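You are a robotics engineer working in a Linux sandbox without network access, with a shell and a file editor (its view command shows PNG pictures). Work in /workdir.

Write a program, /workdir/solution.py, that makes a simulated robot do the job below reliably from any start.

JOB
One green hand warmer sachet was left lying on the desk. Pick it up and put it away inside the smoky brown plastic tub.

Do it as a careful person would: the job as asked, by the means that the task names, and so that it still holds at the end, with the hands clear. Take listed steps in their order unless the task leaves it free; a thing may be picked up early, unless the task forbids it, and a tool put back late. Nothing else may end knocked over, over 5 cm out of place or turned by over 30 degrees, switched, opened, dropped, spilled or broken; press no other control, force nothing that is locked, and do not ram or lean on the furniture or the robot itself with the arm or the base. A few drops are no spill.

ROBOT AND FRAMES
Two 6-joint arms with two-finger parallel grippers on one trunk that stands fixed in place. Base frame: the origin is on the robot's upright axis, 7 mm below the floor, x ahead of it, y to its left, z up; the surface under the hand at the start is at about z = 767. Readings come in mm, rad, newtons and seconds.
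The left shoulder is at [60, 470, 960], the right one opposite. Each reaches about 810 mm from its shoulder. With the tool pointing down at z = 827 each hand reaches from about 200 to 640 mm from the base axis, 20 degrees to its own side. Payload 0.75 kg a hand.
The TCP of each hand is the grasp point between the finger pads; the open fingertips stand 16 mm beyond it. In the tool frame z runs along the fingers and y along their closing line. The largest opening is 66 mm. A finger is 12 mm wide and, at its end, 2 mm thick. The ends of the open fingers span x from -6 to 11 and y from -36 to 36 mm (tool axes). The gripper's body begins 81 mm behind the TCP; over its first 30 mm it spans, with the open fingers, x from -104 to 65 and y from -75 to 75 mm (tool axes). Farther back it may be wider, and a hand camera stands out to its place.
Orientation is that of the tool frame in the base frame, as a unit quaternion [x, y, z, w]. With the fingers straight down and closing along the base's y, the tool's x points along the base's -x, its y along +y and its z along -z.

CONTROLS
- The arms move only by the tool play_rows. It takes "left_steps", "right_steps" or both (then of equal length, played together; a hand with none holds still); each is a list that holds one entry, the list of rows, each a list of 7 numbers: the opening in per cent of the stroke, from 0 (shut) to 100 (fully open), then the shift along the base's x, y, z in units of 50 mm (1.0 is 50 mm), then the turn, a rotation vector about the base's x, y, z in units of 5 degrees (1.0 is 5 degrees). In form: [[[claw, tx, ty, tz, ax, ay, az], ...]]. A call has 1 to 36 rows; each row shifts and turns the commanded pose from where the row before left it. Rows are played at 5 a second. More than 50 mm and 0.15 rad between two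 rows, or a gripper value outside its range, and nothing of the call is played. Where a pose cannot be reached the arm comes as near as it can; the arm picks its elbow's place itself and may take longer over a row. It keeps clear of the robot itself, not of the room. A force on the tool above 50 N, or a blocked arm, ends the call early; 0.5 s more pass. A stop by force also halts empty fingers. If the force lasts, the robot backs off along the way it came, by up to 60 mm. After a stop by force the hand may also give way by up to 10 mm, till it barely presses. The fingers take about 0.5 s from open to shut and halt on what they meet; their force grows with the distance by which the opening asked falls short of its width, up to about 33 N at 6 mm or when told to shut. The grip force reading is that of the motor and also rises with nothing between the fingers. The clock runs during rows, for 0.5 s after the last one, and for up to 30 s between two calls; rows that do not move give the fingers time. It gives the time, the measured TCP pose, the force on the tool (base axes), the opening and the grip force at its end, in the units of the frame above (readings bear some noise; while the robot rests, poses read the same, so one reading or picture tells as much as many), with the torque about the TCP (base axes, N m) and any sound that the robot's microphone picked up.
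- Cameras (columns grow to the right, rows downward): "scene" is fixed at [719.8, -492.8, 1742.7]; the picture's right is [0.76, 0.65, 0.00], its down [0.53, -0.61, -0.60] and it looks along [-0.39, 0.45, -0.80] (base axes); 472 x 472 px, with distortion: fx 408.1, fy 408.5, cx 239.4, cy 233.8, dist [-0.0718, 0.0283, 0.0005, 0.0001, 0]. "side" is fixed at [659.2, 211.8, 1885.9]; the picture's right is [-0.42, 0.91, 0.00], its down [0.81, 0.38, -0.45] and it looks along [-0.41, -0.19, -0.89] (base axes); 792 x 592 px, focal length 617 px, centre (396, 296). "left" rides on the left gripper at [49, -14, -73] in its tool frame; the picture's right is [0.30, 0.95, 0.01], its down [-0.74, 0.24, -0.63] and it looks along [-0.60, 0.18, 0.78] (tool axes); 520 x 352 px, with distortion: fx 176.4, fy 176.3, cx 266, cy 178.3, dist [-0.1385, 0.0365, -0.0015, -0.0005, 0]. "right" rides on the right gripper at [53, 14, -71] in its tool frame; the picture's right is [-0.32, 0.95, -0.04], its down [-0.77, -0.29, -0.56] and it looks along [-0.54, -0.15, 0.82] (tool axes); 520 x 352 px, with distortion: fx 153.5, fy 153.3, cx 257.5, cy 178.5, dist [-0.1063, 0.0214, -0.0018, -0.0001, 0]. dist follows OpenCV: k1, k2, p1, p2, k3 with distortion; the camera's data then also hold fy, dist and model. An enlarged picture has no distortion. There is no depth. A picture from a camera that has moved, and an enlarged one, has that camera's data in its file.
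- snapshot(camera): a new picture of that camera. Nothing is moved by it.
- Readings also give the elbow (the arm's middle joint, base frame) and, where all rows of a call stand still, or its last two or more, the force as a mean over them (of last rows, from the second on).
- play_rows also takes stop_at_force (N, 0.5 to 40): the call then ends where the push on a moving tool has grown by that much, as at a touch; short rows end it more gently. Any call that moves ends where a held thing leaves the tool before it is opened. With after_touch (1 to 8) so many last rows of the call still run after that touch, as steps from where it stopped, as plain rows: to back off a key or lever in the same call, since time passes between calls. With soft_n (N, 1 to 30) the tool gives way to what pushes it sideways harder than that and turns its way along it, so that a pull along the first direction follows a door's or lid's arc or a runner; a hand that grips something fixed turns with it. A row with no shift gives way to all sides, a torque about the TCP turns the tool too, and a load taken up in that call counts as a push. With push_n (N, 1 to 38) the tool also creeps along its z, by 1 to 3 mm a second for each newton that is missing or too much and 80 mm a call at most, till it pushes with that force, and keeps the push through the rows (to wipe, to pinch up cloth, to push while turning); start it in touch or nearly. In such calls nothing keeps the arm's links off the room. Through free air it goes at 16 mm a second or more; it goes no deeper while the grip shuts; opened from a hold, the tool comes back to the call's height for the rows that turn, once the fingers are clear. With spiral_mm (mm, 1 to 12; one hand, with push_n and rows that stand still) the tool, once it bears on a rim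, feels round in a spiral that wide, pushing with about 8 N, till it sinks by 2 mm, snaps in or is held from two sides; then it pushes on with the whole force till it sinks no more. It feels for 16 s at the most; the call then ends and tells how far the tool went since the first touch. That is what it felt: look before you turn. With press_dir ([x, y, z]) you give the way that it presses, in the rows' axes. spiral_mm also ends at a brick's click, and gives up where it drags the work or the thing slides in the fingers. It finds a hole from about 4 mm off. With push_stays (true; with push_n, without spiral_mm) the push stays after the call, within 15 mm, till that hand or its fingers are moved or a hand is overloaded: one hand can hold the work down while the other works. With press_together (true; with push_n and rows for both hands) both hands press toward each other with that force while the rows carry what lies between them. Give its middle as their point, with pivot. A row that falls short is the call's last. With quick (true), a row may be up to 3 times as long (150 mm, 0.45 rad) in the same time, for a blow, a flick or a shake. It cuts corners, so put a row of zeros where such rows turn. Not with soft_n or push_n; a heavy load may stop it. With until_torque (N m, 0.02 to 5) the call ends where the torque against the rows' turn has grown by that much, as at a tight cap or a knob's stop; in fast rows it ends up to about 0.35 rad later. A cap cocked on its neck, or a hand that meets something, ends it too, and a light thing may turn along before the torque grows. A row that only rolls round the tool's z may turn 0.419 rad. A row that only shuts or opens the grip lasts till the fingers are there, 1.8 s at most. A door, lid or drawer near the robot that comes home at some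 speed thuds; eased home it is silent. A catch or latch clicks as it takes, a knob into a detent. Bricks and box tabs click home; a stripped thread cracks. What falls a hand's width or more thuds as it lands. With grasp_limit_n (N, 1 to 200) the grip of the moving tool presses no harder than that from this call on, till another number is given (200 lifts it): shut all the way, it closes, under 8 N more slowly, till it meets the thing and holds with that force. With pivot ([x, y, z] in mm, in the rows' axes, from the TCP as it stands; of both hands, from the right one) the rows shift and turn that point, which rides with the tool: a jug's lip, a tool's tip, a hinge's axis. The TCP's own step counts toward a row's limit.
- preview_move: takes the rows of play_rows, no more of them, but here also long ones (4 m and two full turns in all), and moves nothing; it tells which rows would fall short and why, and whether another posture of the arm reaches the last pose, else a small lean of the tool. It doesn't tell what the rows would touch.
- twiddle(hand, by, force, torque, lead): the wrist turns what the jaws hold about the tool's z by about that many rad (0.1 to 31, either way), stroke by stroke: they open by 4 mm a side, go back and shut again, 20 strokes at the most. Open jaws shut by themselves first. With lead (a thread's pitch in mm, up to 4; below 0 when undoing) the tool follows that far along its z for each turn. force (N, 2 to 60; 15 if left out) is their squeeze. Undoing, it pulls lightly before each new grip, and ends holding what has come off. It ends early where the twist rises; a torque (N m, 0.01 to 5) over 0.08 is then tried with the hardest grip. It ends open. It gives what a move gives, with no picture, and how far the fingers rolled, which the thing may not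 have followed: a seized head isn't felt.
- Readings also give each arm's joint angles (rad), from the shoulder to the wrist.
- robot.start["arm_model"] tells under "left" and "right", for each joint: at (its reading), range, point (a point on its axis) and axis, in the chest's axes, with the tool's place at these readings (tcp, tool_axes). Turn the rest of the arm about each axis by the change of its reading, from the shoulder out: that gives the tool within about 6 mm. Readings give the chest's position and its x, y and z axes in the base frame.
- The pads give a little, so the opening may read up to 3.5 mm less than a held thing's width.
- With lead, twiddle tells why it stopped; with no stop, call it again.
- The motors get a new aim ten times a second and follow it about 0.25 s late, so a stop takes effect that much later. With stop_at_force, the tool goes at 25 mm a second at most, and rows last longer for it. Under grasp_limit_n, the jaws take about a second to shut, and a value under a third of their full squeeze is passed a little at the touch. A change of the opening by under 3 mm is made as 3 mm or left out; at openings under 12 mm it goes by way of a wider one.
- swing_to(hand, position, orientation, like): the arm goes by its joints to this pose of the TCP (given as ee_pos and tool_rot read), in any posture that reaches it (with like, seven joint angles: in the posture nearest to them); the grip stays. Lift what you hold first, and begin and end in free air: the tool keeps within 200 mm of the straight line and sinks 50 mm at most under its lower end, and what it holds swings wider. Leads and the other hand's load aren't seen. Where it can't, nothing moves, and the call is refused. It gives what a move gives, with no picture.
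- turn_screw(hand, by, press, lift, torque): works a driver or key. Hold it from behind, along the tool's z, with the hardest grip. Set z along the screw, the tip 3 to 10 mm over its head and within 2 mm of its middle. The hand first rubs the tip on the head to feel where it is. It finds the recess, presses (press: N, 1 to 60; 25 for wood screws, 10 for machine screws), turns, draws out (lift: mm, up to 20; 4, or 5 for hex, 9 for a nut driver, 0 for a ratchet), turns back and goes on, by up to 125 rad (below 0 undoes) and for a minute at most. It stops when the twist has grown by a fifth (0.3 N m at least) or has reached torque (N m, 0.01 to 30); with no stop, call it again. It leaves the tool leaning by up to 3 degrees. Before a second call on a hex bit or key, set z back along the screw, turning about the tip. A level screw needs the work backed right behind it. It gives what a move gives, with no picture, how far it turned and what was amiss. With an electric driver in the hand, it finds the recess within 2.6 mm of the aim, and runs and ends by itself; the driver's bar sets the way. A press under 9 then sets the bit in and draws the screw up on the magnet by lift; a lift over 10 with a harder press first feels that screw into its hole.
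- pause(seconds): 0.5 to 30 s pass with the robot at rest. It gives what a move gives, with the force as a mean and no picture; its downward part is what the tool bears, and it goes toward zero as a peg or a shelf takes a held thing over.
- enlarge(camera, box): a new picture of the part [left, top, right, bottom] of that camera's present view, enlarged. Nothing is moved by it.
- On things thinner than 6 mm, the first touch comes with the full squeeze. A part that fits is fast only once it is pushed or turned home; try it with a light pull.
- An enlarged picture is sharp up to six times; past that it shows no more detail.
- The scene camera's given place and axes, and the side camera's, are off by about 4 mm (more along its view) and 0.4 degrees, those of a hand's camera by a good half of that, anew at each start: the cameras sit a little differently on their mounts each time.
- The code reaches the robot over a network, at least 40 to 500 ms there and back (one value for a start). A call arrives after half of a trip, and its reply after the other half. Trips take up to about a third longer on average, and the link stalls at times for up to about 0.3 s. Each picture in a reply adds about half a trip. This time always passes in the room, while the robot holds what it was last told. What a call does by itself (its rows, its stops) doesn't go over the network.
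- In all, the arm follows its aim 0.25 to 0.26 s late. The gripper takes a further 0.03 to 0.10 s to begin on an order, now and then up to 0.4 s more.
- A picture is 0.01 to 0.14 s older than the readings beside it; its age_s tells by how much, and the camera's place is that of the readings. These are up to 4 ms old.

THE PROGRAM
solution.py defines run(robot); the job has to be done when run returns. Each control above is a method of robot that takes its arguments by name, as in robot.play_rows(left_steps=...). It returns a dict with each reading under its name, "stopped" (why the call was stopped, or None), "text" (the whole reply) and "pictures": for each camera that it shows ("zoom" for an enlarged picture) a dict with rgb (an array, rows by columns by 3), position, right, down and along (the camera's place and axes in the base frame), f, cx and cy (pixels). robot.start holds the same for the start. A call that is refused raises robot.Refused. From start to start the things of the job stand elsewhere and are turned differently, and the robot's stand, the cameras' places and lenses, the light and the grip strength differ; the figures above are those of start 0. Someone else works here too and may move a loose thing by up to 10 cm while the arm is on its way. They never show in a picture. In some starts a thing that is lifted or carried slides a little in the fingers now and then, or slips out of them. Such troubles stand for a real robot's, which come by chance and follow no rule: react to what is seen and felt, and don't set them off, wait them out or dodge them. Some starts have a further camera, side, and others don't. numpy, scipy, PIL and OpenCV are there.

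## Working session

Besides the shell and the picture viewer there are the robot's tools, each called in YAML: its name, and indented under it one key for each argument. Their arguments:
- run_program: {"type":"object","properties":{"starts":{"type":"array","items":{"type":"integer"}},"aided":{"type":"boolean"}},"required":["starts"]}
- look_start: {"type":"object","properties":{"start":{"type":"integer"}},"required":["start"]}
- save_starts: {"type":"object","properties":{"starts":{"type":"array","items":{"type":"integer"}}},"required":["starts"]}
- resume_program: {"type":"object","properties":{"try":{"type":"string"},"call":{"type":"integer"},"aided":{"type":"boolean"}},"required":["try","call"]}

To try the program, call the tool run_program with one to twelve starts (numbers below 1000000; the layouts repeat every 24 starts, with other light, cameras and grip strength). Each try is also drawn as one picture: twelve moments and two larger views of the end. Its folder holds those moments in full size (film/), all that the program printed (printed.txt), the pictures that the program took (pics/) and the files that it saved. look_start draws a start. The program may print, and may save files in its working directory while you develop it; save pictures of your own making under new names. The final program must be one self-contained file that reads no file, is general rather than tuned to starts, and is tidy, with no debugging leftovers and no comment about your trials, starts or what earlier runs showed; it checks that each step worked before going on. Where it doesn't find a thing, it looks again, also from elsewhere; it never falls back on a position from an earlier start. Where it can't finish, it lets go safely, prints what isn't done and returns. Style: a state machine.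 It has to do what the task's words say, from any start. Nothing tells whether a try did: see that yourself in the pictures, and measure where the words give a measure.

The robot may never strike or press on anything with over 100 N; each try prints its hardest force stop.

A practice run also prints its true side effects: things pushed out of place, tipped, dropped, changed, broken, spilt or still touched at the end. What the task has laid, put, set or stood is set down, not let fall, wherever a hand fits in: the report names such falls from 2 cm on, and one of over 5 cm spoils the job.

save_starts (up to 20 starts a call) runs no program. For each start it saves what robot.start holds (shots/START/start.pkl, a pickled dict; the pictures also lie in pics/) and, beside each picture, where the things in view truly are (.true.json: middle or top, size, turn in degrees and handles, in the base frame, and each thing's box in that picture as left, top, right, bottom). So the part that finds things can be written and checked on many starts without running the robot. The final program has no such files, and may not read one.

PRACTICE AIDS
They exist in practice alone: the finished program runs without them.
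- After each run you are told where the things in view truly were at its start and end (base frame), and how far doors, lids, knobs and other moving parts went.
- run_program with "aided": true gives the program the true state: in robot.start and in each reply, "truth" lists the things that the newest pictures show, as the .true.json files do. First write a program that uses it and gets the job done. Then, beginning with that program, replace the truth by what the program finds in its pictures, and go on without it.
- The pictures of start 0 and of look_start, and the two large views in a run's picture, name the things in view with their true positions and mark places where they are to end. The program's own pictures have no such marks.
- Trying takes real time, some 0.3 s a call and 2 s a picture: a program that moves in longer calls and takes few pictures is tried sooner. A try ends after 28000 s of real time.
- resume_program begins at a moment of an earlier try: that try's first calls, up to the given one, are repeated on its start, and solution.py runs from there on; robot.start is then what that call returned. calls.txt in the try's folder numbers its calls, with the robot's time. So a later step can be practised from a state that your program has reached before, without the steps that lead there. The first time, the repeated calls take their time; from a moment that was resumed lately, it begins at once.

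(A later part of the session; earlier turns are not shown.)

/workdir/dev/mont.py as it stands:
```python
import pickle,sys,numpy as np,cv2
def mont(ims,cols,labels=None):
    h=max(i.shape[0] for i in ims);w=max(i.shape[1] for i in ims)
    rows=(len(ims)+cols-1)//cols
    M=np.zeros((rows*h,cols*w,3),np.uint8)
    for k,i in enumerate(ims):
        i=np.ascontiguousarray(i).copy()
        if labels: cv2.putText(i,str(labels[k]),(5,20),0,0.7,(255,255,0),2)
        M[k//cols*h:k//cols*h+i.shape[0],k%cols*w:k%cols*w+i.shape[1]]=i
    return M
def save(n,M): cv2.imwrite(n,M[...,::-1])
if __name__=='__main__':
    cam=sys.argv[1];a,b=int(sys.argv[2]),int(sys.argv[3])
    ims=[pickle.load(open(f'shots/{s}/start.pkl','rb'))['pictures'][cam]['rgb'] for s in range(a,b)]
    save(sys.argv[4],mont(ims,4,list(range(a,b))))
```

```bash
cd /workdir && ls && ls src dev runs | head -120 && cat src/a_head.py src/b_vision.py
```

```text
dev
pics
runs
shots
solution.py
src
start0
dev:
col.py
data.py
evalv.py
exp1.py
exp2.py
exp2b.py
exp3.py
lib0.py
m.png
m1.png
m2.png
m3.png
m4.png
mont.py
mr.py
plan0.py
plan1.py
res.py
spy.py

runs:
003_start0
004_start0
004_start16
004_start19
004_start21
004_start5
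004_start8
005_start0
006_start0
007_start0
007_start1
007_start11
007_start19
007_start2
007_start21
007_start3
007_start9
008_start0
008_start12
008_start2
008_start29
008_start5
009_start0
009_start1
009_start10
009_start11
009_start2
009_start3
009_start4
009_start5
009_start6
009_start7
009_start8
009_start9

src:
a_head.py
b_vision.py
c_arm.py
d_plan.py
"""Put the green hand warmer sachet into the smoky brown tub.

The sachet is wider than the gripper but soft, so it is pinched up at one end,
carried hanging, and lowered onto the tub's floor before the fingers open.
Lengths are in mm, in the base frame unless said otherwise.
"""
from collections import namedtuple

import cv2
import numpy as np
from scipy.spatial.transform import Rotation as Rot

UP = np.array([0.0, 0.0, 1.0])
DESK_GUESS = 760.0                  # a desk's usual height; replaced by touch
SACHET_SIZE = (118.0, 82.0)
SACHET_THICKNESS = 6.0
TUB_HEIGHT = 122.0
TUB_RIM = (116.0, 77.0, 26.0)       # half length, half width, corner radius
TUB_MOUTH = (110.0, 72.0, 22.0)
TUB_FOOT = (93.0, 56.0, 20.0)
TUB_HANDLES = (127.0, 42.0, 4.0)


# ---------------------------------------------------------------- geometry

class Pose(namedtuple("Pose", "p R")):
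    """A frame, given by its origin and its rotation."""

    def to_base(self, points):
        return self.R.apply(points) + self.p

    def to_local(self, points):
        return self.R.inv().apply(np.asarray(points) - self.p)

    def shifted(self, step):
        return Pose(self.p + step, self.R)


def unit(v):
    return np.asarray(v, float) / max(np.linalg.norm(v), 1e-9)


def level(v):
    return np.asarray(v, float) * [1, 1, 0]


def about_z(angle):
    return Rot.from_rotvec(np.multiply.outer(angle, UP))


def heading(v):
    return np.arctan2(v[1], v[0])


def grid(*axes):
    return np.stack(np.meshgrid(*axes, indexing="ij"), -1).reshape(-1, len(axes)).astype(float)


def rounded_outline(half_length, half_width, radius):
    a = np.radians(np.add.outer([0, 90, 180, 270], np.linspace(0.1, 89.9, 7))).ravel()
    ring = np.c_[np.cos(a), np.sin(a)]
    return np.sign(ring) * [half_length - radius, half_width - radius] + radius * ring


def rounded_distance(x, y, half_length, half_width, radius):
    """Signed distance from a rounded rectangle, negative inside."""
    qx, qy = abs(x) - half_length + radius, abs(y) - half_width + radius
    outside = np.hypot(np.maximum(qx, 0), np.maximum(qy, 0))
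    return outside + np.minimum(np.maximum(qx, qy), 0) - radius


def hull(points):
    """Convex hull of 2-D points, counter-clockwise."""
    return cv2.convexHull(np.ascontiguousarray(points, np.float32))[:, 0]


# ------------------------------------------------------------------ vision

class View:
    """A picture with its camera model and maps of colour ratios."""

    def __init__(self, picture):
        self.eye = np.array(picture["position"], float)
        self.axes = np.array([picture["right"], picture["down"], picture["along"]], float)
        self.focal = np.array([picture["f"], picture.get("fy", picture["f"])], float)
        self.centre = np.array([picture["cx"], picture["cy"]], float)
        self.dist = np.array(picture.get("dist", np.zeros(5)), float)
        smooth = cv2.GaussianBlur(np.asarray(picture["rgb"], np.float32), (0, 0), 0.9)
        red, green, blue = np.moveaxis(np.log(smooth + 6), 2, 0)
        self.size = np.array(green.shape[::-1])
        bright = green >= np.median(green)
        self.light, self.green, self.brown = (
            m - np.median(m[bright]) for m in (green, green - red, red - blue))

    def pixels(self, points):
        """Pixels of points (..., 3); NaN where a point is out of sight."""
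        local = (points - self.eye) @ self.axes.T
        depth = np.maximum(local[..., 2], 1e-3)
        x, y = local[..., 0] / depth, local[..., 1] / depth
        k1, k2, p1, p2, k3 = self.dist
        r2 = x * x + y * y
        gain = 1 + r2 * (k1 + r2 * (k2 + r2 * k3))
        uv = np.stack([x * gain + 2 * p1 * x * y + p2 * (r2 + 2 * x * x),
                       y * gain + 2 * p2 * x * y + p1 * (r2 + 2 * y * y)], -1)
        uv = uv * self.focal + self.centre
        uv[(r2 > 8) | ((uv < 0) | (uv > self.size - 1)).any(-1)] = np.nan
        return uv

    def on_plane(self, pixels, height):
        """Where the rays through the pixels meet a level plane."""
        matrix = np.array([[self.focal[0], 0, self.centre[0]],
                           [0, self.focal[1], self.centre[1]], [0, 0, 1]])
        flat = cv2.undistortPointsIter(np.asarray(pixels, float).reshape(-1, 1, 2), matrix,
                                       self.dist, None, None, (cv2.TERM_CRITERIA_COUNT, 30, 0))
        rays = np.c_[flat[:, 0], np.ones(len(flat))] @ self.axes
        return self.eye + rays * ((height - self.eye[2]) / np.minimum(rays[:, 2:], -0.05))

    def sample(self, image, points):
        """Values of a map at points (n, m, 3); NaN where out of sight."""
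        uv = np.nan_to_num(self.pixels(points), nan=-9).astype(np.float32)
        return cv2.remap(image, uv, None, cv2.INTER_LINEAR, borderValue=(np.nan,) * 4)


class Patch:
    """A green region of a view, laid onto a level plane."""

    def __init__(self, view, pixels, height):
        self.view, self.pixels = view, pixels
        self.outline = hull(view.on_plane(pixels, height)[:, :2])
        m = cv2.moments(self.outline)
        area = max(m["m00"], 1e-6)
        self.centre = np.array([m["m10"] / area, m["m01"] / area, height])
        self.share = area / np.prod(SACHET_SIZE)
        self.span = 2 * cv2.minEnclosingCircle(self.outline)[1]
        self.cut = bool(((pixels < 2) | (pixels > view.size - 3)).any())

    def extent(self, direction):
        """How far the patch reaches from its centre along a direction."""
        return ((self.outline - self.centre[:2]) @ direction[:2]).max()

    def edge(self, direction):
        """How far a ray from the centre runs before it leaves the patch."""
        sides = np.roll(self.outline, -1, 0) - self.outline
        normals = np.c_[sides[:, 1], -sides[:, 0]]
        gaps = ((self.outline - self.centre[:2]) * normals).sum(1)
        rates = normals @ direction[:2]
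        return (gaps[rates > 0] / rates[rates > 0]).min()


def green_mask(view):
    mask = (view.green > 0.10) & (view.green + view.brown > -0.02) & (view.light > -1.1)
    mask = cv2.morphologyEx(mask.astype(np.uint8), cv2.MORPH_OPEN, np.ones((3, 3)))
    return cv2.morphologyEx(mask, cv2.MORPH_CLOSE, np.ones((5, 5)))


def green_patches(view, height):
    """The green regions of a view; pieces that fit into one sachet are joined."""
    mask = green_mask(view)
    contours, _ = cv2.findContours(mask, cv2.RETR_EXTERNAL, cv2.CHAIN_APPROX_NONE)
    patches = []
    for contour in sorted(contours, key=cv2.contourArea, reverse=True)[:12]:
        inside = (cv2.fillPoly(np.zeros_like(mask), [contour], 1) & mask) > 0
        if cv2.contourArea(contour) < 25 or np.percentile(view.green[inside], 75) < 0.14:
            continue
        for i, patch in enumerate(patches):
            joined = Patch(view, np.vstack([patch.pixels, contour[:, 0]]), height)
            if joined.span < 1.15 * np.hypot(*SACHET_SIZE) and joined.share < 1.25:
                patches[i] = joined
                break
        else:
            patches.append(Patch(view, contour[:, 0], height))
    return patches


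def bare_share(patch, spot):
    """How much of the ground round a spot looks like the desk beside the patch."""
    view = patch.view
    ring = about_z(np.linspace(0, 2 * np.pi, 24, endpoint=False)).apply([1, 0, 0])
    beside = view.sample(view.brown, (patch.centre + 80 * ring)[None])
    around = spot + np.multiply.outer([20, 40, 60], ring)
    if np.isnan(beside).all():
        return 0.0
    like_desk = abs(view.sample(view.brown, around) - np.nanmedian(beside)) < 0.05
    return np.mean(like_desk | (view.sample(view.green, around) > 0.10))


def tub_silhouette(tub, eye):
    """Points of the tub's outline as seen from eye, and their outward normals (tub frame)."""
    eye = tub.to_local(eye)
    rim_height = TUB_HEIGHT - 2
    foot = eye[:2] + (rounded_outline(*TUB_FOOT) - eye[:2]) * (1 - rim_height / eye[2])
    corners = hull(np.vstack([rounded_outline(*TUB_RIM), foot]))
    corners = np.vstack([corners, corners[:1]])
    arc = np.r_[0, np.cumsum(np.linalg.norm(np.diff(corners, axis=0), axis=1))]
    at = np.linspace(0, arc[-1], 100, endpoint=False)
    x, y = np.interp(at, arc, corners[:, 0]), np.interp(at, arc, corners[:, 1])
    points = np.c_[x, y, np.full(len(at), rim_height)]
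    normals = np.cross(np.roll(points, -1, 0) - np.roll(points, 1, 0), UP)
    on_handle = rounded_distance(x, y, *TUB_HANDLES) < 0
    points[on_handle, 0] = np.sign(x[on_handle]) * TUB_HANDLES[0]
    return points, normals / np.linalg.norm(normals, axis=1, keepdims=True)


def tub_scores(view, tub, changes, gap):
    """For each change of pose, how much of the outline is browner and darker inside.

    A change is a shift and a rotation vector about the middle of the rim.
    """
    points, normals = tub_silhouette(tub, view.eye)
    turns = (Rot.from_rotvec(changes[:, 3:]) * tub.R).as_matrix().transpose(0, 2, 1)
    middles = tub.to_base(TUB_HEIGHT * UP) + changes[:, None, :3]
    maps = np.dstack([view.brown, view.light])
    inner, outer = (view.sample(maps, (points + side * normals - TUB_HEIGHT * UP) @ turns + middles)
                    for side in (-gap, gap))
    browner = np.clip((inner[..., 0] - outer[..., 0]) / 0.10, -0.5, 1)
    darker = np.clip((outer[..., 1] - inner[..., 1]) / 0.20, 0, 1)
    usable = (outer[..., 1] > -0.9) & (inner[..., 1] > -1.2)
    return np.where(usable, browner * (0.4 + 0.6 * darker), 0).mean(1)


def changed(tub, change):
    turned = Rot.from_rotvec(change[3:]) * tub.R
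    return Pose(tub.to_base(TUB_HEIGHT * UP) + change[:3] - turned.apply(TUB_HEIGHT * UP), turned)


def fit_tub(view, tub, spread, caution=0.0):
    """Refine the tub's pose by a narrowing random search; return it with its score."""
    rng = np.random.default_rng(0)
    mean, cov = np.zeros(6), 1.5 * np.eye(6)
    for gap in np.geomspace(10, 3, 12):
        trials = rng.multivariate_normal(mean, cov, 1200)
        scores = tub_scores(view, tub, trials * spread, gap)
        best = np.argsort(caution * (trials ** 2).sum(1) - scores)[:60]
        mean, cov = trials[best].mean(0), 1.5 * np.cov(trials[best].T) + 1e-3 * np.eye(6)
    return changed(tub, mean * spread), scores[best].mean()


def search_tub(view, desk):
    """The upright tub that best explains a view, with its score."""
    xs, ys = np.arange(150, 950, 6), np.arange(-900, 900, 6)
    cells = grid(xs, ys, [desk + 0.7 * TUB_HEIGHT]).reshape(len(xs), len(ys), 3)
    not_pink = view.green + view.brown > 0
    brown = np.nan_to_num(view.sample(np.clip(view.brown, 0, 0.4) * not_pink, cells))
    blobs = cv2.GaussianBlur(brown, (0, 0), 7) - 0.7 * cv2.GaussianBlur(brown, (0, 0), 25)
    offsets = np.arange(-84, 85, 7)
    shifts = grid(offsets, offsets, [0], [0], [0], [0])
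    found = []
    for _ in range(3):
        spot = cells.reshape(-1, 3)[blobs.argmax()]
        blobs[np.linalg.norm(cells - spot, axis=2) < 130] = -1
        for yaw in np.radians(np.arange(0, 180, 6)):
            tub = Pose(level(spot) + desk * UP, about_z(yaw))
            scores = tub_scores(view, tub, shifts, 7)
            found.append((changed(tub, shifts[scores.argmax()]), scores.max()))
    found.sort(key=lambda f: -f[1])
    return max((fit_tub(view, tub, np.array([6, 6, 0, 0, 0, 0.06])) for tub, _ in found[:3]),
               key=lambda f: f[1])
```

```bash
cd /workdir && cat src/c_arm.py src/d_plan.py
```

```text
# -------------------------------------------------------------------- arms

DOWN = Rot.from_quat([0, 1, 0, 0])
TIP = np.array([2.5, 0.0, 16.0])        # middle of the fingertips, from the TCP
WRIST = np.array([-2.5, 0.0, -216.0])   # from the fingertips
LINK = 303.0                            # upper arm and forearm alike
REACH = 590.0                           # shoulder to wrist, short of a straight elbow
STROKE = 66.0


def tool_turn(yaw, lean):
    """Fingers down, turned by yaw about the vertical, then leaned by a level rotation vector."""
    return Rot.from_rotvec(lean) * about_z(yaw) * DOWN


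class Arm:
    """One arm. Its poses are those of the fingertips, with the tool's axes."""

    def __init__(self, robot, side):
        self.robot, self.side, self.reading = robot, side, robot.start
        self.opening = STROKE
        self.shoulder = np.add(robot.start["chest position"],
                               robot.start["arm_model"][side]["point"][1])
        self.camera = self.pose.to_local(robot.start["pictures"][side]["position"])

    @property
    def pose(self):
        turn = Rot.from_quat(self.reading[self.side + "_tool_rot"])
        return Pose(self.reading[self.side + "_ee_pos"] + turn.apply(TIP), turn)

    @property
    def width(self):
        return self.reading[self.side + "_width"]

    def body(self, opening):
        """Points on the outside of fingers, rail, wrist and both camera housings."""
        y = opening / 2
        edges = [([-8, y + 2, 0], [-32, y + 27, -71], 5), ([8, y + 2, 0], [31, y + 27, -71], 5),
                 ([-27, 75, -96], [26, 75, -96], 3), ([-27, 75, -118], [26, 75, -118], 3),
                 ([-29, 56, -96], [-37, 0, -96], 4), ([28, 56, -96], [34, 0, -96], 4),
                 ([-98, 26, -114], [-57, 26, -134], 4), ([-107, 26, -134], [-98, 0, -114], 2),
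                 ([26, 30, -120], [26, 30, -216], 4), ([-35, 30, -120], [-30, 30, -216], 4)]
        half = np.vstack([np.linspace(*edge) for edge in edges])
        housing = np.array([[7, 8, 0], [14, 8, -12], [-5, 8, -8]])
        return np.vstack([half, half * [1, -1, 1],
                          self.camera + housing, self.camera + housing * [1, -1, 1]])

    def outward(self, point):
        return unit(level(point - self.shoulder))

    def reaches(self, tips, turn, reach=REACH):
        """Whether the wrist is within reach and bent enough to stay steerable."""
        wrist = np.atleast_2d(tips) + turn.apply(WRIST) - self.shoulder
        far, flat = np.linalg.norm(wrist, axis=1), np.linalg.norm(wrist[:, :2], axis=1)
        forearm = np.arctan2(wrist[:, 2], flat) - np.arccos(np.minimum(far / (2 * LINK), 1))
        fingers = turn.apply(UP)
        bend = forearm - np.arctan2(fingers[2], wrist[:, :2] @ fingers[:2] / flat)
        return (far <= reach) & (flat > 170) & (bend > 0.3)

    def within_reach(self, pose):
        """The pose, leaned outward about the fingertips as far as the arm's length needs."""
        step = Rot.from_rotvec(0.005 * np.cross(self.outward(pose.p), UP))
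        for _ in range(240):
            if np.linalg.norm(pose.to_base(WRIST) - self.shoulder) <= REACH:
                break
            pose = Pose(pose.p, step * pose.R)
        return pose

    def coordinates(self, pose):
        """Position, yaw and lean; the yaw is kept within half a turn of the arm's own."""
        fingers = pose.R.apply(UP)
        lean = unit(np.cross(-UP, fingers)) * np.arccos(np.clip(-fingers[2], -1, 1))
        yaw = heading((Rot.from_rotvec(-lean) * pose.R).apply([-1, 0, 0]))
        own = heading(self.outward(pose.p))
        return np.r_[pose.p, own + (yaw - own + np.pi) % (2 * np.pi) - np.pi, lean]

    def play(self, steps, **options):
        """Play steps (shift in mm, turn in rad); False if the robot stopped them."""
        scale = [50] * 3 + [np.radians(5)] * 3
        rows = [[100 * self.opening / STROKE, *map(float, step / scale)] for step in steps]
        for first in range(0, len(rows), 36):
            options[self.side + "_steps"] = [rows[first:first + 36]]
            self.reading = self.robot.play_rows(**options)
            if self.reading["stopped"]:
                return False
        return True

    def grip(self, opening, rows=3, **options):
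        self.opening = opening
        return self.play(np.zeros((rows, 6)), **options)

    def move(self, *waypoints, pace=25.0, **options):
        """Go through the waypoints at pace mm a row; False if the robot stopped on the way."""
        path = [self.pose]
        marks = [self.coordinates(pose) for pose in (self.pose, *waypoints)]
        for a, b in zip(marks, marks[1:]):
            count = max(np.linalg.norm(b[:3] - a[:3]) / pace, np.linalg.norm(b[3:] - a[3:]) / 0.09)
            for c in np.linspace(a, b, int(count) + 2)[1:]:
                path.append(self.within_reach(Pose(c[:3], tool_turn(c[3], c[4:]))))
        steps = []
        for a, b in zip(path, path[1:]):
            step = np.r_[b.to_base(-TIP) - a.to_base(-TIP), (b.R * a.R.inv()).as_rotvec()]
            parts = int(np.linalg.norm(step[3:]) / 0.13) + 1
            steps += [step / parts] * parts
        return self.play(steps + [np.zeros(6)], **options)

    def settle(self, target, tolerance=4.0, tries=4):
        """Make up for the soft joints until the readings agree with the target."""
        for _ in range(tries):
            if np.linalg.norm(self.pose.p - target.p) <= tolerance or not self.move(target, pace=8):
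                break
        return np.linalg.norm(self.pose.p - target.p)


# ---------------------------------------------------------------- planning

PINCH_OPENING = 56.0
BITE = 42.0                 # how much of the sachet's end is gathered between the fingers
RELEASE_OPENING = 48.0
PRESS = {"push_n": 8, "press_dir": [0, 0, -1]}

# end: direction from the sachet's middle to the pinched end; hang: length that will hang
# under the fingers; sides: how far it will stick out along the tool's x
Grasp = namedtuple("Grasp", "pose end hang sides")


def grasp_on(patch, turn, end):
    """The pinch with one finger BITE inside the sachet's end and the other beyond it."""
    inner = max(patch.edge(end) - BITE, -10.0)
    across = unit(level(turn.apply([1, 0, 0])))
    return Grasp(Pose(patch.centre + (inner + PINCH_OPENING / 2) * end, turn), end,
                 inner + patch.extent(-end), (-patch.extent(-across), patch.extent(across)))


def tub_clearance(tub, points):
    """The least distance of points from the tub, taken as a solid."""
    x, y, z = tub.to_local(points).T
    aside = np.minimum(rounded_distance(x, y, *TUB_RIM), rounded_distance(x, y, *TUB_HANDLES))
    aside += 20 * np.clip(0.85 - z / TUB_HEIGHT, 0, 1)
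    return np.maximum(aside, z - TUB_HEIGHT).min()


def plan_grasp(arm, patch, tub, failed):
    """The best reachable pinch: clear of the tub, over bare desk, leaving a long narrow tail."""
    body, options = arm.body(PINCH_OPENING), []
    for roll in np.arange(-110, 111, 5):
        yaw = heading(arm.outward(patch.centre)) + np.radians(roll)
        closing = about_z(yaw).apply([0, 1, 0])
        for end in (closing, -closing):
            flat = grasp_on(patch, tool_turn(yaw, np.zeros(3)), end)
            cost = (0.35 * np.ptp(flat.sides) - 0.4 * min(flat.hang, 76) + 0.12 * abs(roll)
                    - 40 * bare_share(patch, flat.pose.p + PINCH_OPENING / 2 * end)
                    + sum(15 * max(end @ other, 0) ** 8 for other in failed))
            for tilt in range(0, 56, 5):
                pose = Pose(flat.pose.p, tool_turn(yaw, -np.radians(tilt) * closing))
                room = tub_clearance(tub, pose.to_base(body))
                if room > 0 and arm.reaches(pose.p, pose.R, REACH - 8)[0]:
                    options.append((cost + 0.012 * tilt ** 2 + 2 * max(30 - room, 0),
                                    flat._replace(pose=pose)))
    return min(options, key=lambda option: option[0])[1] if options else None


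def lowest_heights(spots, points, margin):
    """How low the fingertips may sink at each spot before a point nears the tub (tub frame)."""
    x, y = spots[:, :1] + points[:, 0], spots[:, 1:] + points[:, 1]
    wall = (rounded_distance(x, y, *TUB_MOUTH) + margin) / 19 + 1
    ground = np.clip(wall * TUB_HEIGHT, 3, TUB_HEIGHT + margin)
    ground[rounded_distance(x, y, TUB_HANDLES[0], *TUB_RIM[1:]) > margin] = 0
    return (ground - points[:, 2]).max(1)


def plan_place(arm, tub, grasp, turns=None):
    """The reachable hand pose that takes the sachet deepest into the tub with room to spare."""
    if turns is None:
        own = heading(arm.outward(tub.p))
        angles = np.radians(grid(range(-120, 121, 10), range(0, 41, 5), range(-15, 16, 5)))
        turns = [tool_turn(own + roll, about_z(own).apply([aside, -out, 0]))
                 for roll, out, aside in angles]
    goal = max(0.5 * grasp.hang, 20)
    tail = [[0.7 * side, 0, 0] for side in grasp.sides]
    body = np.vstack([arm.body(RELEASE_OPENING), tail])
    spots = grid(range(-48, 49, 6), range(-24, 25, 6))
    held_yaw = arm.coordinates(grasp.pose)[3]
    best, best_cost = None, np.inf
    for turn in turns:
        points = (tub.R.inv() * turn).apply(body)
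        tight, roomy = (np.maximum(lowest_heights(spots, points, m), goal) for m in (11, 22))
        tips = tub.to_base(np.c_[spots, tight])
        c = arm.coordinates(Pose(tub.p, turn))
        costs = (tight + 0.3 * roomy + 0.08 * np.linalg.norm(spots * [1, 2], axis=1)
                 + 12 * np.linalg.norm(c[4:]) + 2 * abs(c[3] - held_yaw))
        costs[~arm.reaches(tips, turn, REACH - 2)] = np.inf
        if costs.min() < best_cost:
            best, best_cost = Pose(tips[costs.argmin()], turn), costs.min()
    return best
```

```bash
cd /workdir && cat dev/spy.py dev/exp1.py dev/exp3.py dev/data.py dev/mr.py dev/res.py dev/evalv.py
```

```text
import pickle
LOG=open('log.txt','w')
np.set_printoptions(precision=1,suppress=True,linewidth=200)
def log(*a): print(*a,file=LOG,flush=True)
class Spy:
    def __init__(s,r): s.r=r;s.start=r.start;s.Refused=r.Refused;s.T={};s.note(r.start)
    def note(s,r):
        for t in r.get('truth') or []: s.T[t['name']]=t
    def __getattr__(s,n):
        def f(**k):
            r=getattr(s.r,n)(**k);s.note(r)
            if n=='play_rows' and 'right_steps' in k:
                log('   ',r['time_s'],np.array(k['right_steps'][0])[:,1:4].sum(0)*50,'->',r['right_ee_pos'],'F',r['right_force'],'w',r['right_width'],r['right_gripper_force'],r['stopped'] or '','S',s.T.get('hand warmer sachet',{}).get('centre'),'T',s.T.get('smoky brown tub',{}).get('centre'))
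            return r
        return f
import pickle
LOG=open('log.txt','w')
np.set_printoptions(precision=1,suppress=True,linewidth=200)
def log(*a): print(*a,file=LOG,flush=True)
class Spy:
    def __init__(s,r): s.r=r;s.start=r.start;s.Refused=r.Refused;s.T={};s.note(r.start)
    def note(s,r):
        for t in r.get('truth') or []: s.T[t['name']]=t
    def __getattr__(s,n):
        def f(**k):
            r=getattr(s.r,n)(**k);s.note(r)
            if n=='play_rows' and 'right_steps' in k:
                log('   ',r['time_s'],np.array(k['right_steps'][0])[:,1:4].sum(0)*50,'->',r['right_ee_pos'],'F',r['right_force'],'w',r['right_width'],r['right_gripper_force'],r['stopped'] or '','S',s.T.get('hand warmer sachet',{}).get('centre'),'T',s.T.get('smoky brown tub',{}).get('centre'))
            return r
        return f
def run(robot):
    robot=Spy(robot)
    arm,oth=Arm(robot,'right'),Arm(robot,'left')
    v=View(robot.start['pictures']['scene']);desk=DESK_GUESS
    tub,sc=max((search_tub(View(robot.start['pictures'][c]),desk) for c in('scene','side')),key=lambda f:f[1])
    patch=max(green_patches(v,desk+4),key=lambda p:p.share)
    oth.move(oth.pose.shifted(50*UP),Pose(np.array([260,440,1130.]),DOWN),pace=35)
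    see=lambda:View(robot.snapshot(camera='right')['pictures']['right'])
    for attempt in range(4):
        g=plan_grasp(arm,patch,tub,[])
        look=Pose(g.pose.to_base([-21,0,-80]),g.pose.R)
        top=desk+200
        log('grasp',g.pose.p,np.degrees(arm.coordinates(g.pose)[3:]),g.end,g.hang,g.sides)
        arm.move(Pose(np.r_[arm.pose.p[:2],max(top,arm.pose.p[2])],arm.pose.R),Pose(np.r_[look.p[:2],top],look.R),look);arm.settle(look,8)
        robot.pause(seconds=1)
        new=min([p for p in green_patches(see(),desk+4) if p.share>.2],key=lambda p:np.linalg.norm(p.centre-patch.centre))
        log('look',new.centre,new.share,new.cut,'old',patch.centre)
        moved=np.linalg.norm(new.centre-patch.centre);patch=new
        if moved>35: continue
        g=grasp_on(patch,g.pose.R,g.end)
        arm.move(g.pose.shifted(50*UP),g.pose.shifted(22*UP),pace=10);arm.settle(g.pose.shifted(22*UP),5,2)
        for k in range(5):
            z=arm.pose.p[2];arm.grip(PINCH_OPENING,6,**PRESS)
            if z-arm.pose.p[2]<1.2 and k:break
        log('touch',arm.pose.p,'aim',g.pose.p);see();desk=arm.pose.p[2]-4
        arm.grip(0,5,**PRESS)
        arm.move(arm.pose.shifted(130*UP),pace=12)
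        see();log('PINCH',arm.width)
        if arm.width>.4:break
        arm.grip(66)
    tub=Pose(level(tub.p)+desk*UP,tub.R)
    pl=plan_place(arm,tub,g);top=desk+TUB_HEIGHT+g.hang+30
    log('place',tub.to_local(pl.p),np.degrees(arm.coordinates(pl)[3:]))
    a=Pose(np.r_[arm.pose.p[:2],top],g.pose.R);b=Pose(np.r_[pl.p[:2],top],pl.R)
    arm.move(a,pace=15);arm.settle(a,10);arm.move(b,pace=18);arm.settle(b,8)
    v=see();tub0=tub;tub,sc=fit_tub(v,tub,np.array([12,12,8,.05,.05,.05]),.003)
    log('TUBFIT',sc,tub.to_base(122*UP)-tub0.to_base(122*UP),np.degrees((tub.R*tub0.R.inv()).as_rotvec()));D=[(tub0.p,tub0.R,tub.p,tub.R)]
    pl=plan_place(arm,tub,g,[Rot.from_rotvec(np.radians(w))*pl.R for w in grid(*[[-10,-5,0,5,10]]*3)])
    log('place',tub.to_local(pl.p),np.degrees(arm.coordinates(pl)[3:]))
    up=tub.R.apply(UP);mid=pl.shifted(55*up)
    arm.move(pl.shifted((top-pl.p[2])*up),mid,pace=10);arm.settle(mid)
    v=see();tub,sc=fit_tub(v,tub,np.array([5,5,4,.025,.025,.025]),.003)
    log('TUBFIT',sc,tub.to_base(122*UP)-tub0.to_base(122*UP),np.degrees((tub.R*tub0.R.inv()).as_rotvec()));D+=[(tub0.p,tub0.R,tub.p,tub.R)]
    pl=plan_place(arm,tub,g,[Rot.from_rotvec(np.radians(w))*pl.R for w in grid(*[[-3,0,3]]*3)])
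    log('place',tub.to_local(pl.p),np.degrees(arm.coordinates(pl)[3:]))
    arm.move(pl.shifted(45*up),pl,pace=6);arm.settle(pl,4,2);log('at',tub.to_local(arm.pose.p))
    see();log('BEFORE',robot.T['hand warmer sachet']['centre'],desk)
    for w in(15,30,RELEASE_OPENING):arm.grip(w,2)
    arm.move(pl.shifted(150*up),pace=10);see();log('AFTER',robot.T['hand warmer sachet']['centre'])
    pickle.dump(D,open('fit.pkl','wb'))
PINCH_OPENING=60.;BITE=71.
def run(robot):
    robot=Spy(robot)
    arm,oth=Arm(robot,'right'),Arm(robot,'left')
    S=lambda:np.array(robot.T['hand warmer sachet']['centre'])
    t=robot.T['smoky brown tub'];desk=t['foot_top_z'][0];tub=Pose(level(t['centre'])+desk*UP,about_z(np.radians(t['yaw'])))
    patch=max(green_patches(View(robot.start['pictures']['scene']),desk+4),key=lambda p:p.share)
    oth.move(oth.pose.shifted(50*UP),Pose(np.array([260,440,1130.]),DOWN),pace=45)
    see=lambda:View(robot.snapshot(camera='right')['pictures']['right'])
    lim=LIM[int(S()[0])]
    for attempt in range(5):
        g=plan_grasp(arm,patch,tub,[]);arm.opening=PINCH_OPENING
        look=Pose(g.pose.to_base([-21,0,-80]),g.pose.R)
        arm.move(Pose(np.r_[look.p[:2],desk+200],look.R),look)
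        robot.pause(seconds=1)
        new=min([p for p in green_patches(see(),desk+4) if p.share>.2],key=lambda p:np.linalg.norm(p.centre-patch.centre))
        moved=np.linalg.norm(new.centre-patch.centre);patch=new;s0=S()
        if moved>35: continue
        g=grasp_on(patch,g.pose.R,g.end)
        arm.move(g.pose.shifted(50*UP),g.pose.shifted(14*UP),pace=12);arm.settle(g.pose.shifted(14*UP),5,1)
        if np.linalg.norm(S()-s0)>5: continue
        for k in range(5):
            z=arm.pose.p[2];arm.grip(PINCH_OPENING,5,**PRESS)
            if z-arm.pose.p[2]<1.2 and k:break
        see();s0=arm.pose.to_local(S())
        arm.grip(12,2,**PRESS);w1=arm.width;s1=arm.pose.to_local(S())
        arm.grip(0,3,grasp_limit_n=lim,**PRESS);w2=arm.width
        top=arm.within_reach(Pose(level(patch.centre)+(desk+200)*UP,g.pose.R));tr=[];t0=arm.reading['time_s']
        for k in range(14):
            w=Pose(top.p-(k%2)*50*UP,top.R*about_z(.6*(k%2)))
            if k==0: w=arm.pose.shifted(170*UP)
            arm.move(w,pace=20)
            if S()[2]<desk+22:tr.append('LOST');break
            tr.append('%d'%arm.pose.to_local(S())[2]);gf=arm.reading['right_gripper_force'];w3=arm.width
            if k==0:see()
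        else: see()
        log('RES',lim,'LOST' if 'LOST' in tr else 'OK',s0.round(),s1.round(),'w',w1,w2,arm.width,'gf',arm.reading['right_gripper_force'],'%ds:'%(arm.reading['time_s']-t0),*tr)
        if len(tr)>1:break
        arm.grip(66,3,grasp_limit_n=200)
LIM={446:3,606:6,637:12,488:3,603:6,615:12,580:3,542:6,569:12,579:3,520:6,496:12}
import pickle,json,glob,numpy as np
def load(s):
    d=pickle.load(open(f'/workdir/shots/{s}/start.pkl','rb'));T={}
    for f in glob.glob(f'/workdir/shots/{s}/pics/*.true.json'):
        for t in json.load(open(f))['things']: T[t['name']]=t
    return d,T['hand warmer sachet'],T['smoky brown tub']
def loadpic(f):
    import cv2
    p=json.load(open(f[:-4]+'.json'))
    p={k:(np.array(v,float) if isinstance(v,list) else v) for k,v in p.items()}
    p['rgb']=np.ascontiguousarray(cv2.imread(f)[...,::-1]);return p
import sys,glob,os; sys.path.insert(0,'/workdir/dev')
from mont import *
cols=int(sys.argv[1]);H=int(sys.argv[2]);fs=[f for a in sys.argv[3:] for f in sorted(glob.glob(a))]
ims=[cv2.imread(f)[...,::-1] for f in fs]
ims=[cv2.resize(i,None,fx=H/i.shape[0],fy=H/i.shape[0],interpolation=cv2.INTER_AREA) for i in ims]
save('/workdir/dev/m.png',mont(ims,cols,[f.split('/')[1].split('start')[-1]+':'+os.path.basename(f)[:-4] for f in fs]))
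import sys,glob,collections
D=collections.defaultdict(list)
for f in sorted(glob.glob(f'runs/{sys.argv[1]}_*/log.txt')):
    for l in open(f):
        if l.startswith('RES'):
            w=l.split();D[int(w[1])].append((f.split('start')[1].split('/')[0],w[2],' '.join(w[3:]).replace('. ',' ').replace('.]',']').replace('[ ','[')))
for k in sorted(D):
    print(k,dict(collections.Counter(x[1] for x in D[k])),' '.join(x[0]+x[1][0] for x in D[k] if x[1]!='OK'))
    if len(sys.argv)>2:
        for x in D[k][::int(sys.argv[2])]: print('    ',*x)
import sys,time; sys.path.insert(0,'dev')
from data import *; from mont import *
exec(open('src/a_head.py').read()+open('src/b_vision.py').read())
np.set_printoptions(precision=0,suppress=True)
def terr(tub,t):
    return tub.p[:2]-t['centre'][:2],(np.degrees(heading(tub.R.apply([1,0,0])))-t['yaw']+90)%180-90
if __name__=='__main__':
  for s in range(int(sys.argv[1]),int(sys.argv[2])):
    d,a,t=load(s);o=''
    for cam in('scene','side'):
        if cam not in d['pictures']: continue
        v=View(d['pictures'][cam]);desk=t['foot_top_z'][0]
        t0=time.time();tub,sc=search_tub(v,desk);e,y=terr(tub,t)
        o+=f' | T{e} {y:.0f} s{sc:.2f} '+' '.join(f"S{np.linalg.norm(p.centre[:2]-a['centre'][:2]):.0f}/{p.share:.2f}{'p'*int(p.printed)}{'c'*p.cut}" for p in green_patches(v,desk+4))
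    print(s,o)
  print(time.time()-t0)
```

```bash
cd /workdir && ls runs/007_start0 runs/007_start0/pics runs/009_start1/pics runs/007_start21/pics | grep -v json | head -90; cat runs/007_start0/log.txt | cut -c1-220; python dev/mr.py 3 352 'runs/007_start0/pics/*_right.png' 'start0/pics/000_s*.png'
```

```text
runs/007_start0:
calls.txt
film
film.png
fit.pkl
log.txt
pics
printed.txt
solution.py

runs/007_start0/pics:
000_left.png
000_right.png
000_scene.png
000_side.png
006_right.png
011_right.png
015_right.png
020_right.png
023_right.png
025_right.png
032_right.png

runs/007_start21/pics:
000_left.png
000_right.png
000_scene.png
000_side.png
006_right.png
013_right.png
017_right.png
025_right.png
030_right.png
034_right.png
040_right.png

runs/009_start1/pics:
000_left.png
000_right.png
000_scene.png
000_side.png
005_right.png
012_right.png
015_right.png
022_right.png
027_right.png
046_right.png
grasp [ 402.6 -405.8  764. ] [78.1 14.7 -3.1  0. ] [-1.   0.2  0. ] 74.72768518208406 (np.float64(-38.97617082438199), np.float64(40.49009052386781))
    11.1 [ 118.4 -100.2 -313.2] -> [399.6, -407.6, 865.2] F [2.4, 0.2, 7.0] w 66.0 0.1  S [446.0, -417.0, 771.0] T [368.0, -215.0, 828.0]
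look [ 447.3 -410.2  764. ] 1.118867079573639 False old [ 445.6 -414.8  764. ]
    15.4 [  1.5   5.3 -63.1] -> [402.2, -404.6, 802.8] F [2.5, -1.1, 5.7] w 66.0 0.1  S [446.0, -417.0, 771.0] T [368.0, -215.0, 828.0]
    17.5 [0. 0. 0.] -> [403.1, -405.0, 788.7] F [0.8, -4.5, 23.5] w 56.7 2.9  S [446.0, -417.0, 771.0] T [368.0, -215.0, 828.0]
    19.4 [0. 0. 0.] -> [403.0, -405.0, 788.7] F [1.5, -2.7, 20.2] w 56.4 2.0  S [446.0, -417.0, 771.0] T [368.0, -215.0, 828.0]
touch [ 403.5 -403.3  772.6] aim [ 401.4 -400.6  764. ]
    22.4 [0. 0. 0.] -> [404.0, -404.1, 788.0] F [4.6, -2.5, 13.2] w 1.6 33.1  S [427.0, -411.0, 773.0] T [368.0, -215.0, 828.0]
    25.6 [  0.   0. 130.] -> [396.8, -404.9, 901.4] F [-0.3, -0.3, -9.6] w 1.2 33.3  S [404.0, -415.0, 858.0] T [368.0, -215.0, 828.0]
PINCH 1.2
place [ 0.   0.  42.9] [98.4 -3.9 -3.1  0. ]
    29.6 [ -0.5  -0.  121. ] -> [401.6, -404.8, 1021.0] F [2.7, -0.9, -6.7] w 0.9 33.4  S [404.0, -413.0, 978.0] T [368.0, -215.0, 828.0]
    32.7 [-28.3 187.8   1.1] -> [372.3, -217.2, 1031.9] F [-9.8, -10.9, -5.9] w 0.9 33.7  S [384.0, -225.0, 994.0] T [368.0, -215.0, 828.0]
    34.1 [ 1.   0.2 -9.8] -> [372.7, -214.9, 1025.6] F [-0.2, 0.5, 4.3] w 1.2 32.9  S [387.0, -228.0, 990.0] T [368.0, -215.0, 828.0]
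TUBFIT 0.6531824 [-17.4   9.8  -6.2] [ 3.1  6.  -4.6]
place [-0.   0.  42.9] [93.5  1.   2.  -0. ]
    39.2 [ -17.7    7.8 -149.1] -> [356.3, -209.9, 877.9] F [3.1, 0.7, 5.8] w 1.2 33.1  S [361.0, -220.0, 839.0] T [368.0, -215.0, 828.0]
TUBFIT 0.27596903 [-6.6  1.1 -2.4] [ 1.6  4.9 -4.4]
place [-0.  -0.  42.9] [96.4 -2.  -1.   0. ]
    42.9 [  4.3  -4.  -52.6] -> [360.0, -213.2, 824.8] F [2.2, 0.9, 6.1] w 1.2 33.5  S [367.0, -223.0, 796.0] T [369.0, -218.0, 828.0]
at [-0.4  0.8 42.3]
BEFORE [367.0, -224.0, 796.0] 768.600861637712
    44.6 [0. 0. 0.] -> [360.0, -213.0, 823.9] F [3.1, 1.2, 5.9] w 14.9 0.3  S [362.0, -225.0, 794.0] T [369.0, -218.0, 828.0]
    45.9 [0. 0. 0.] -> [359.9, -213.0, 823.8] F [4.0, 2.1, 4.8] w 29.8 0.1  S [358.0, -226.0, 794.0] T [369.0, -218.0, 828.0]
    47.3 [0. 0. 0.] -> [359.8, -213.1, 823.8] F [3.3, 1.1, 5.2] w 48.0 0.1  S [349.0, -230.0, 794.0] T [369.0, -218.0, 828.0]
    51.4 [ 16.1  -9.6 150.4] -> [373.5, -221.6, 958.3] F [-0.3, 0.5, -8.7] w 48.0 0.1  S [333.0, -238.0, 780.0] T [369.0, -218.0, 828.0]
AFTER [333.0, -238.0, 780.0]
```

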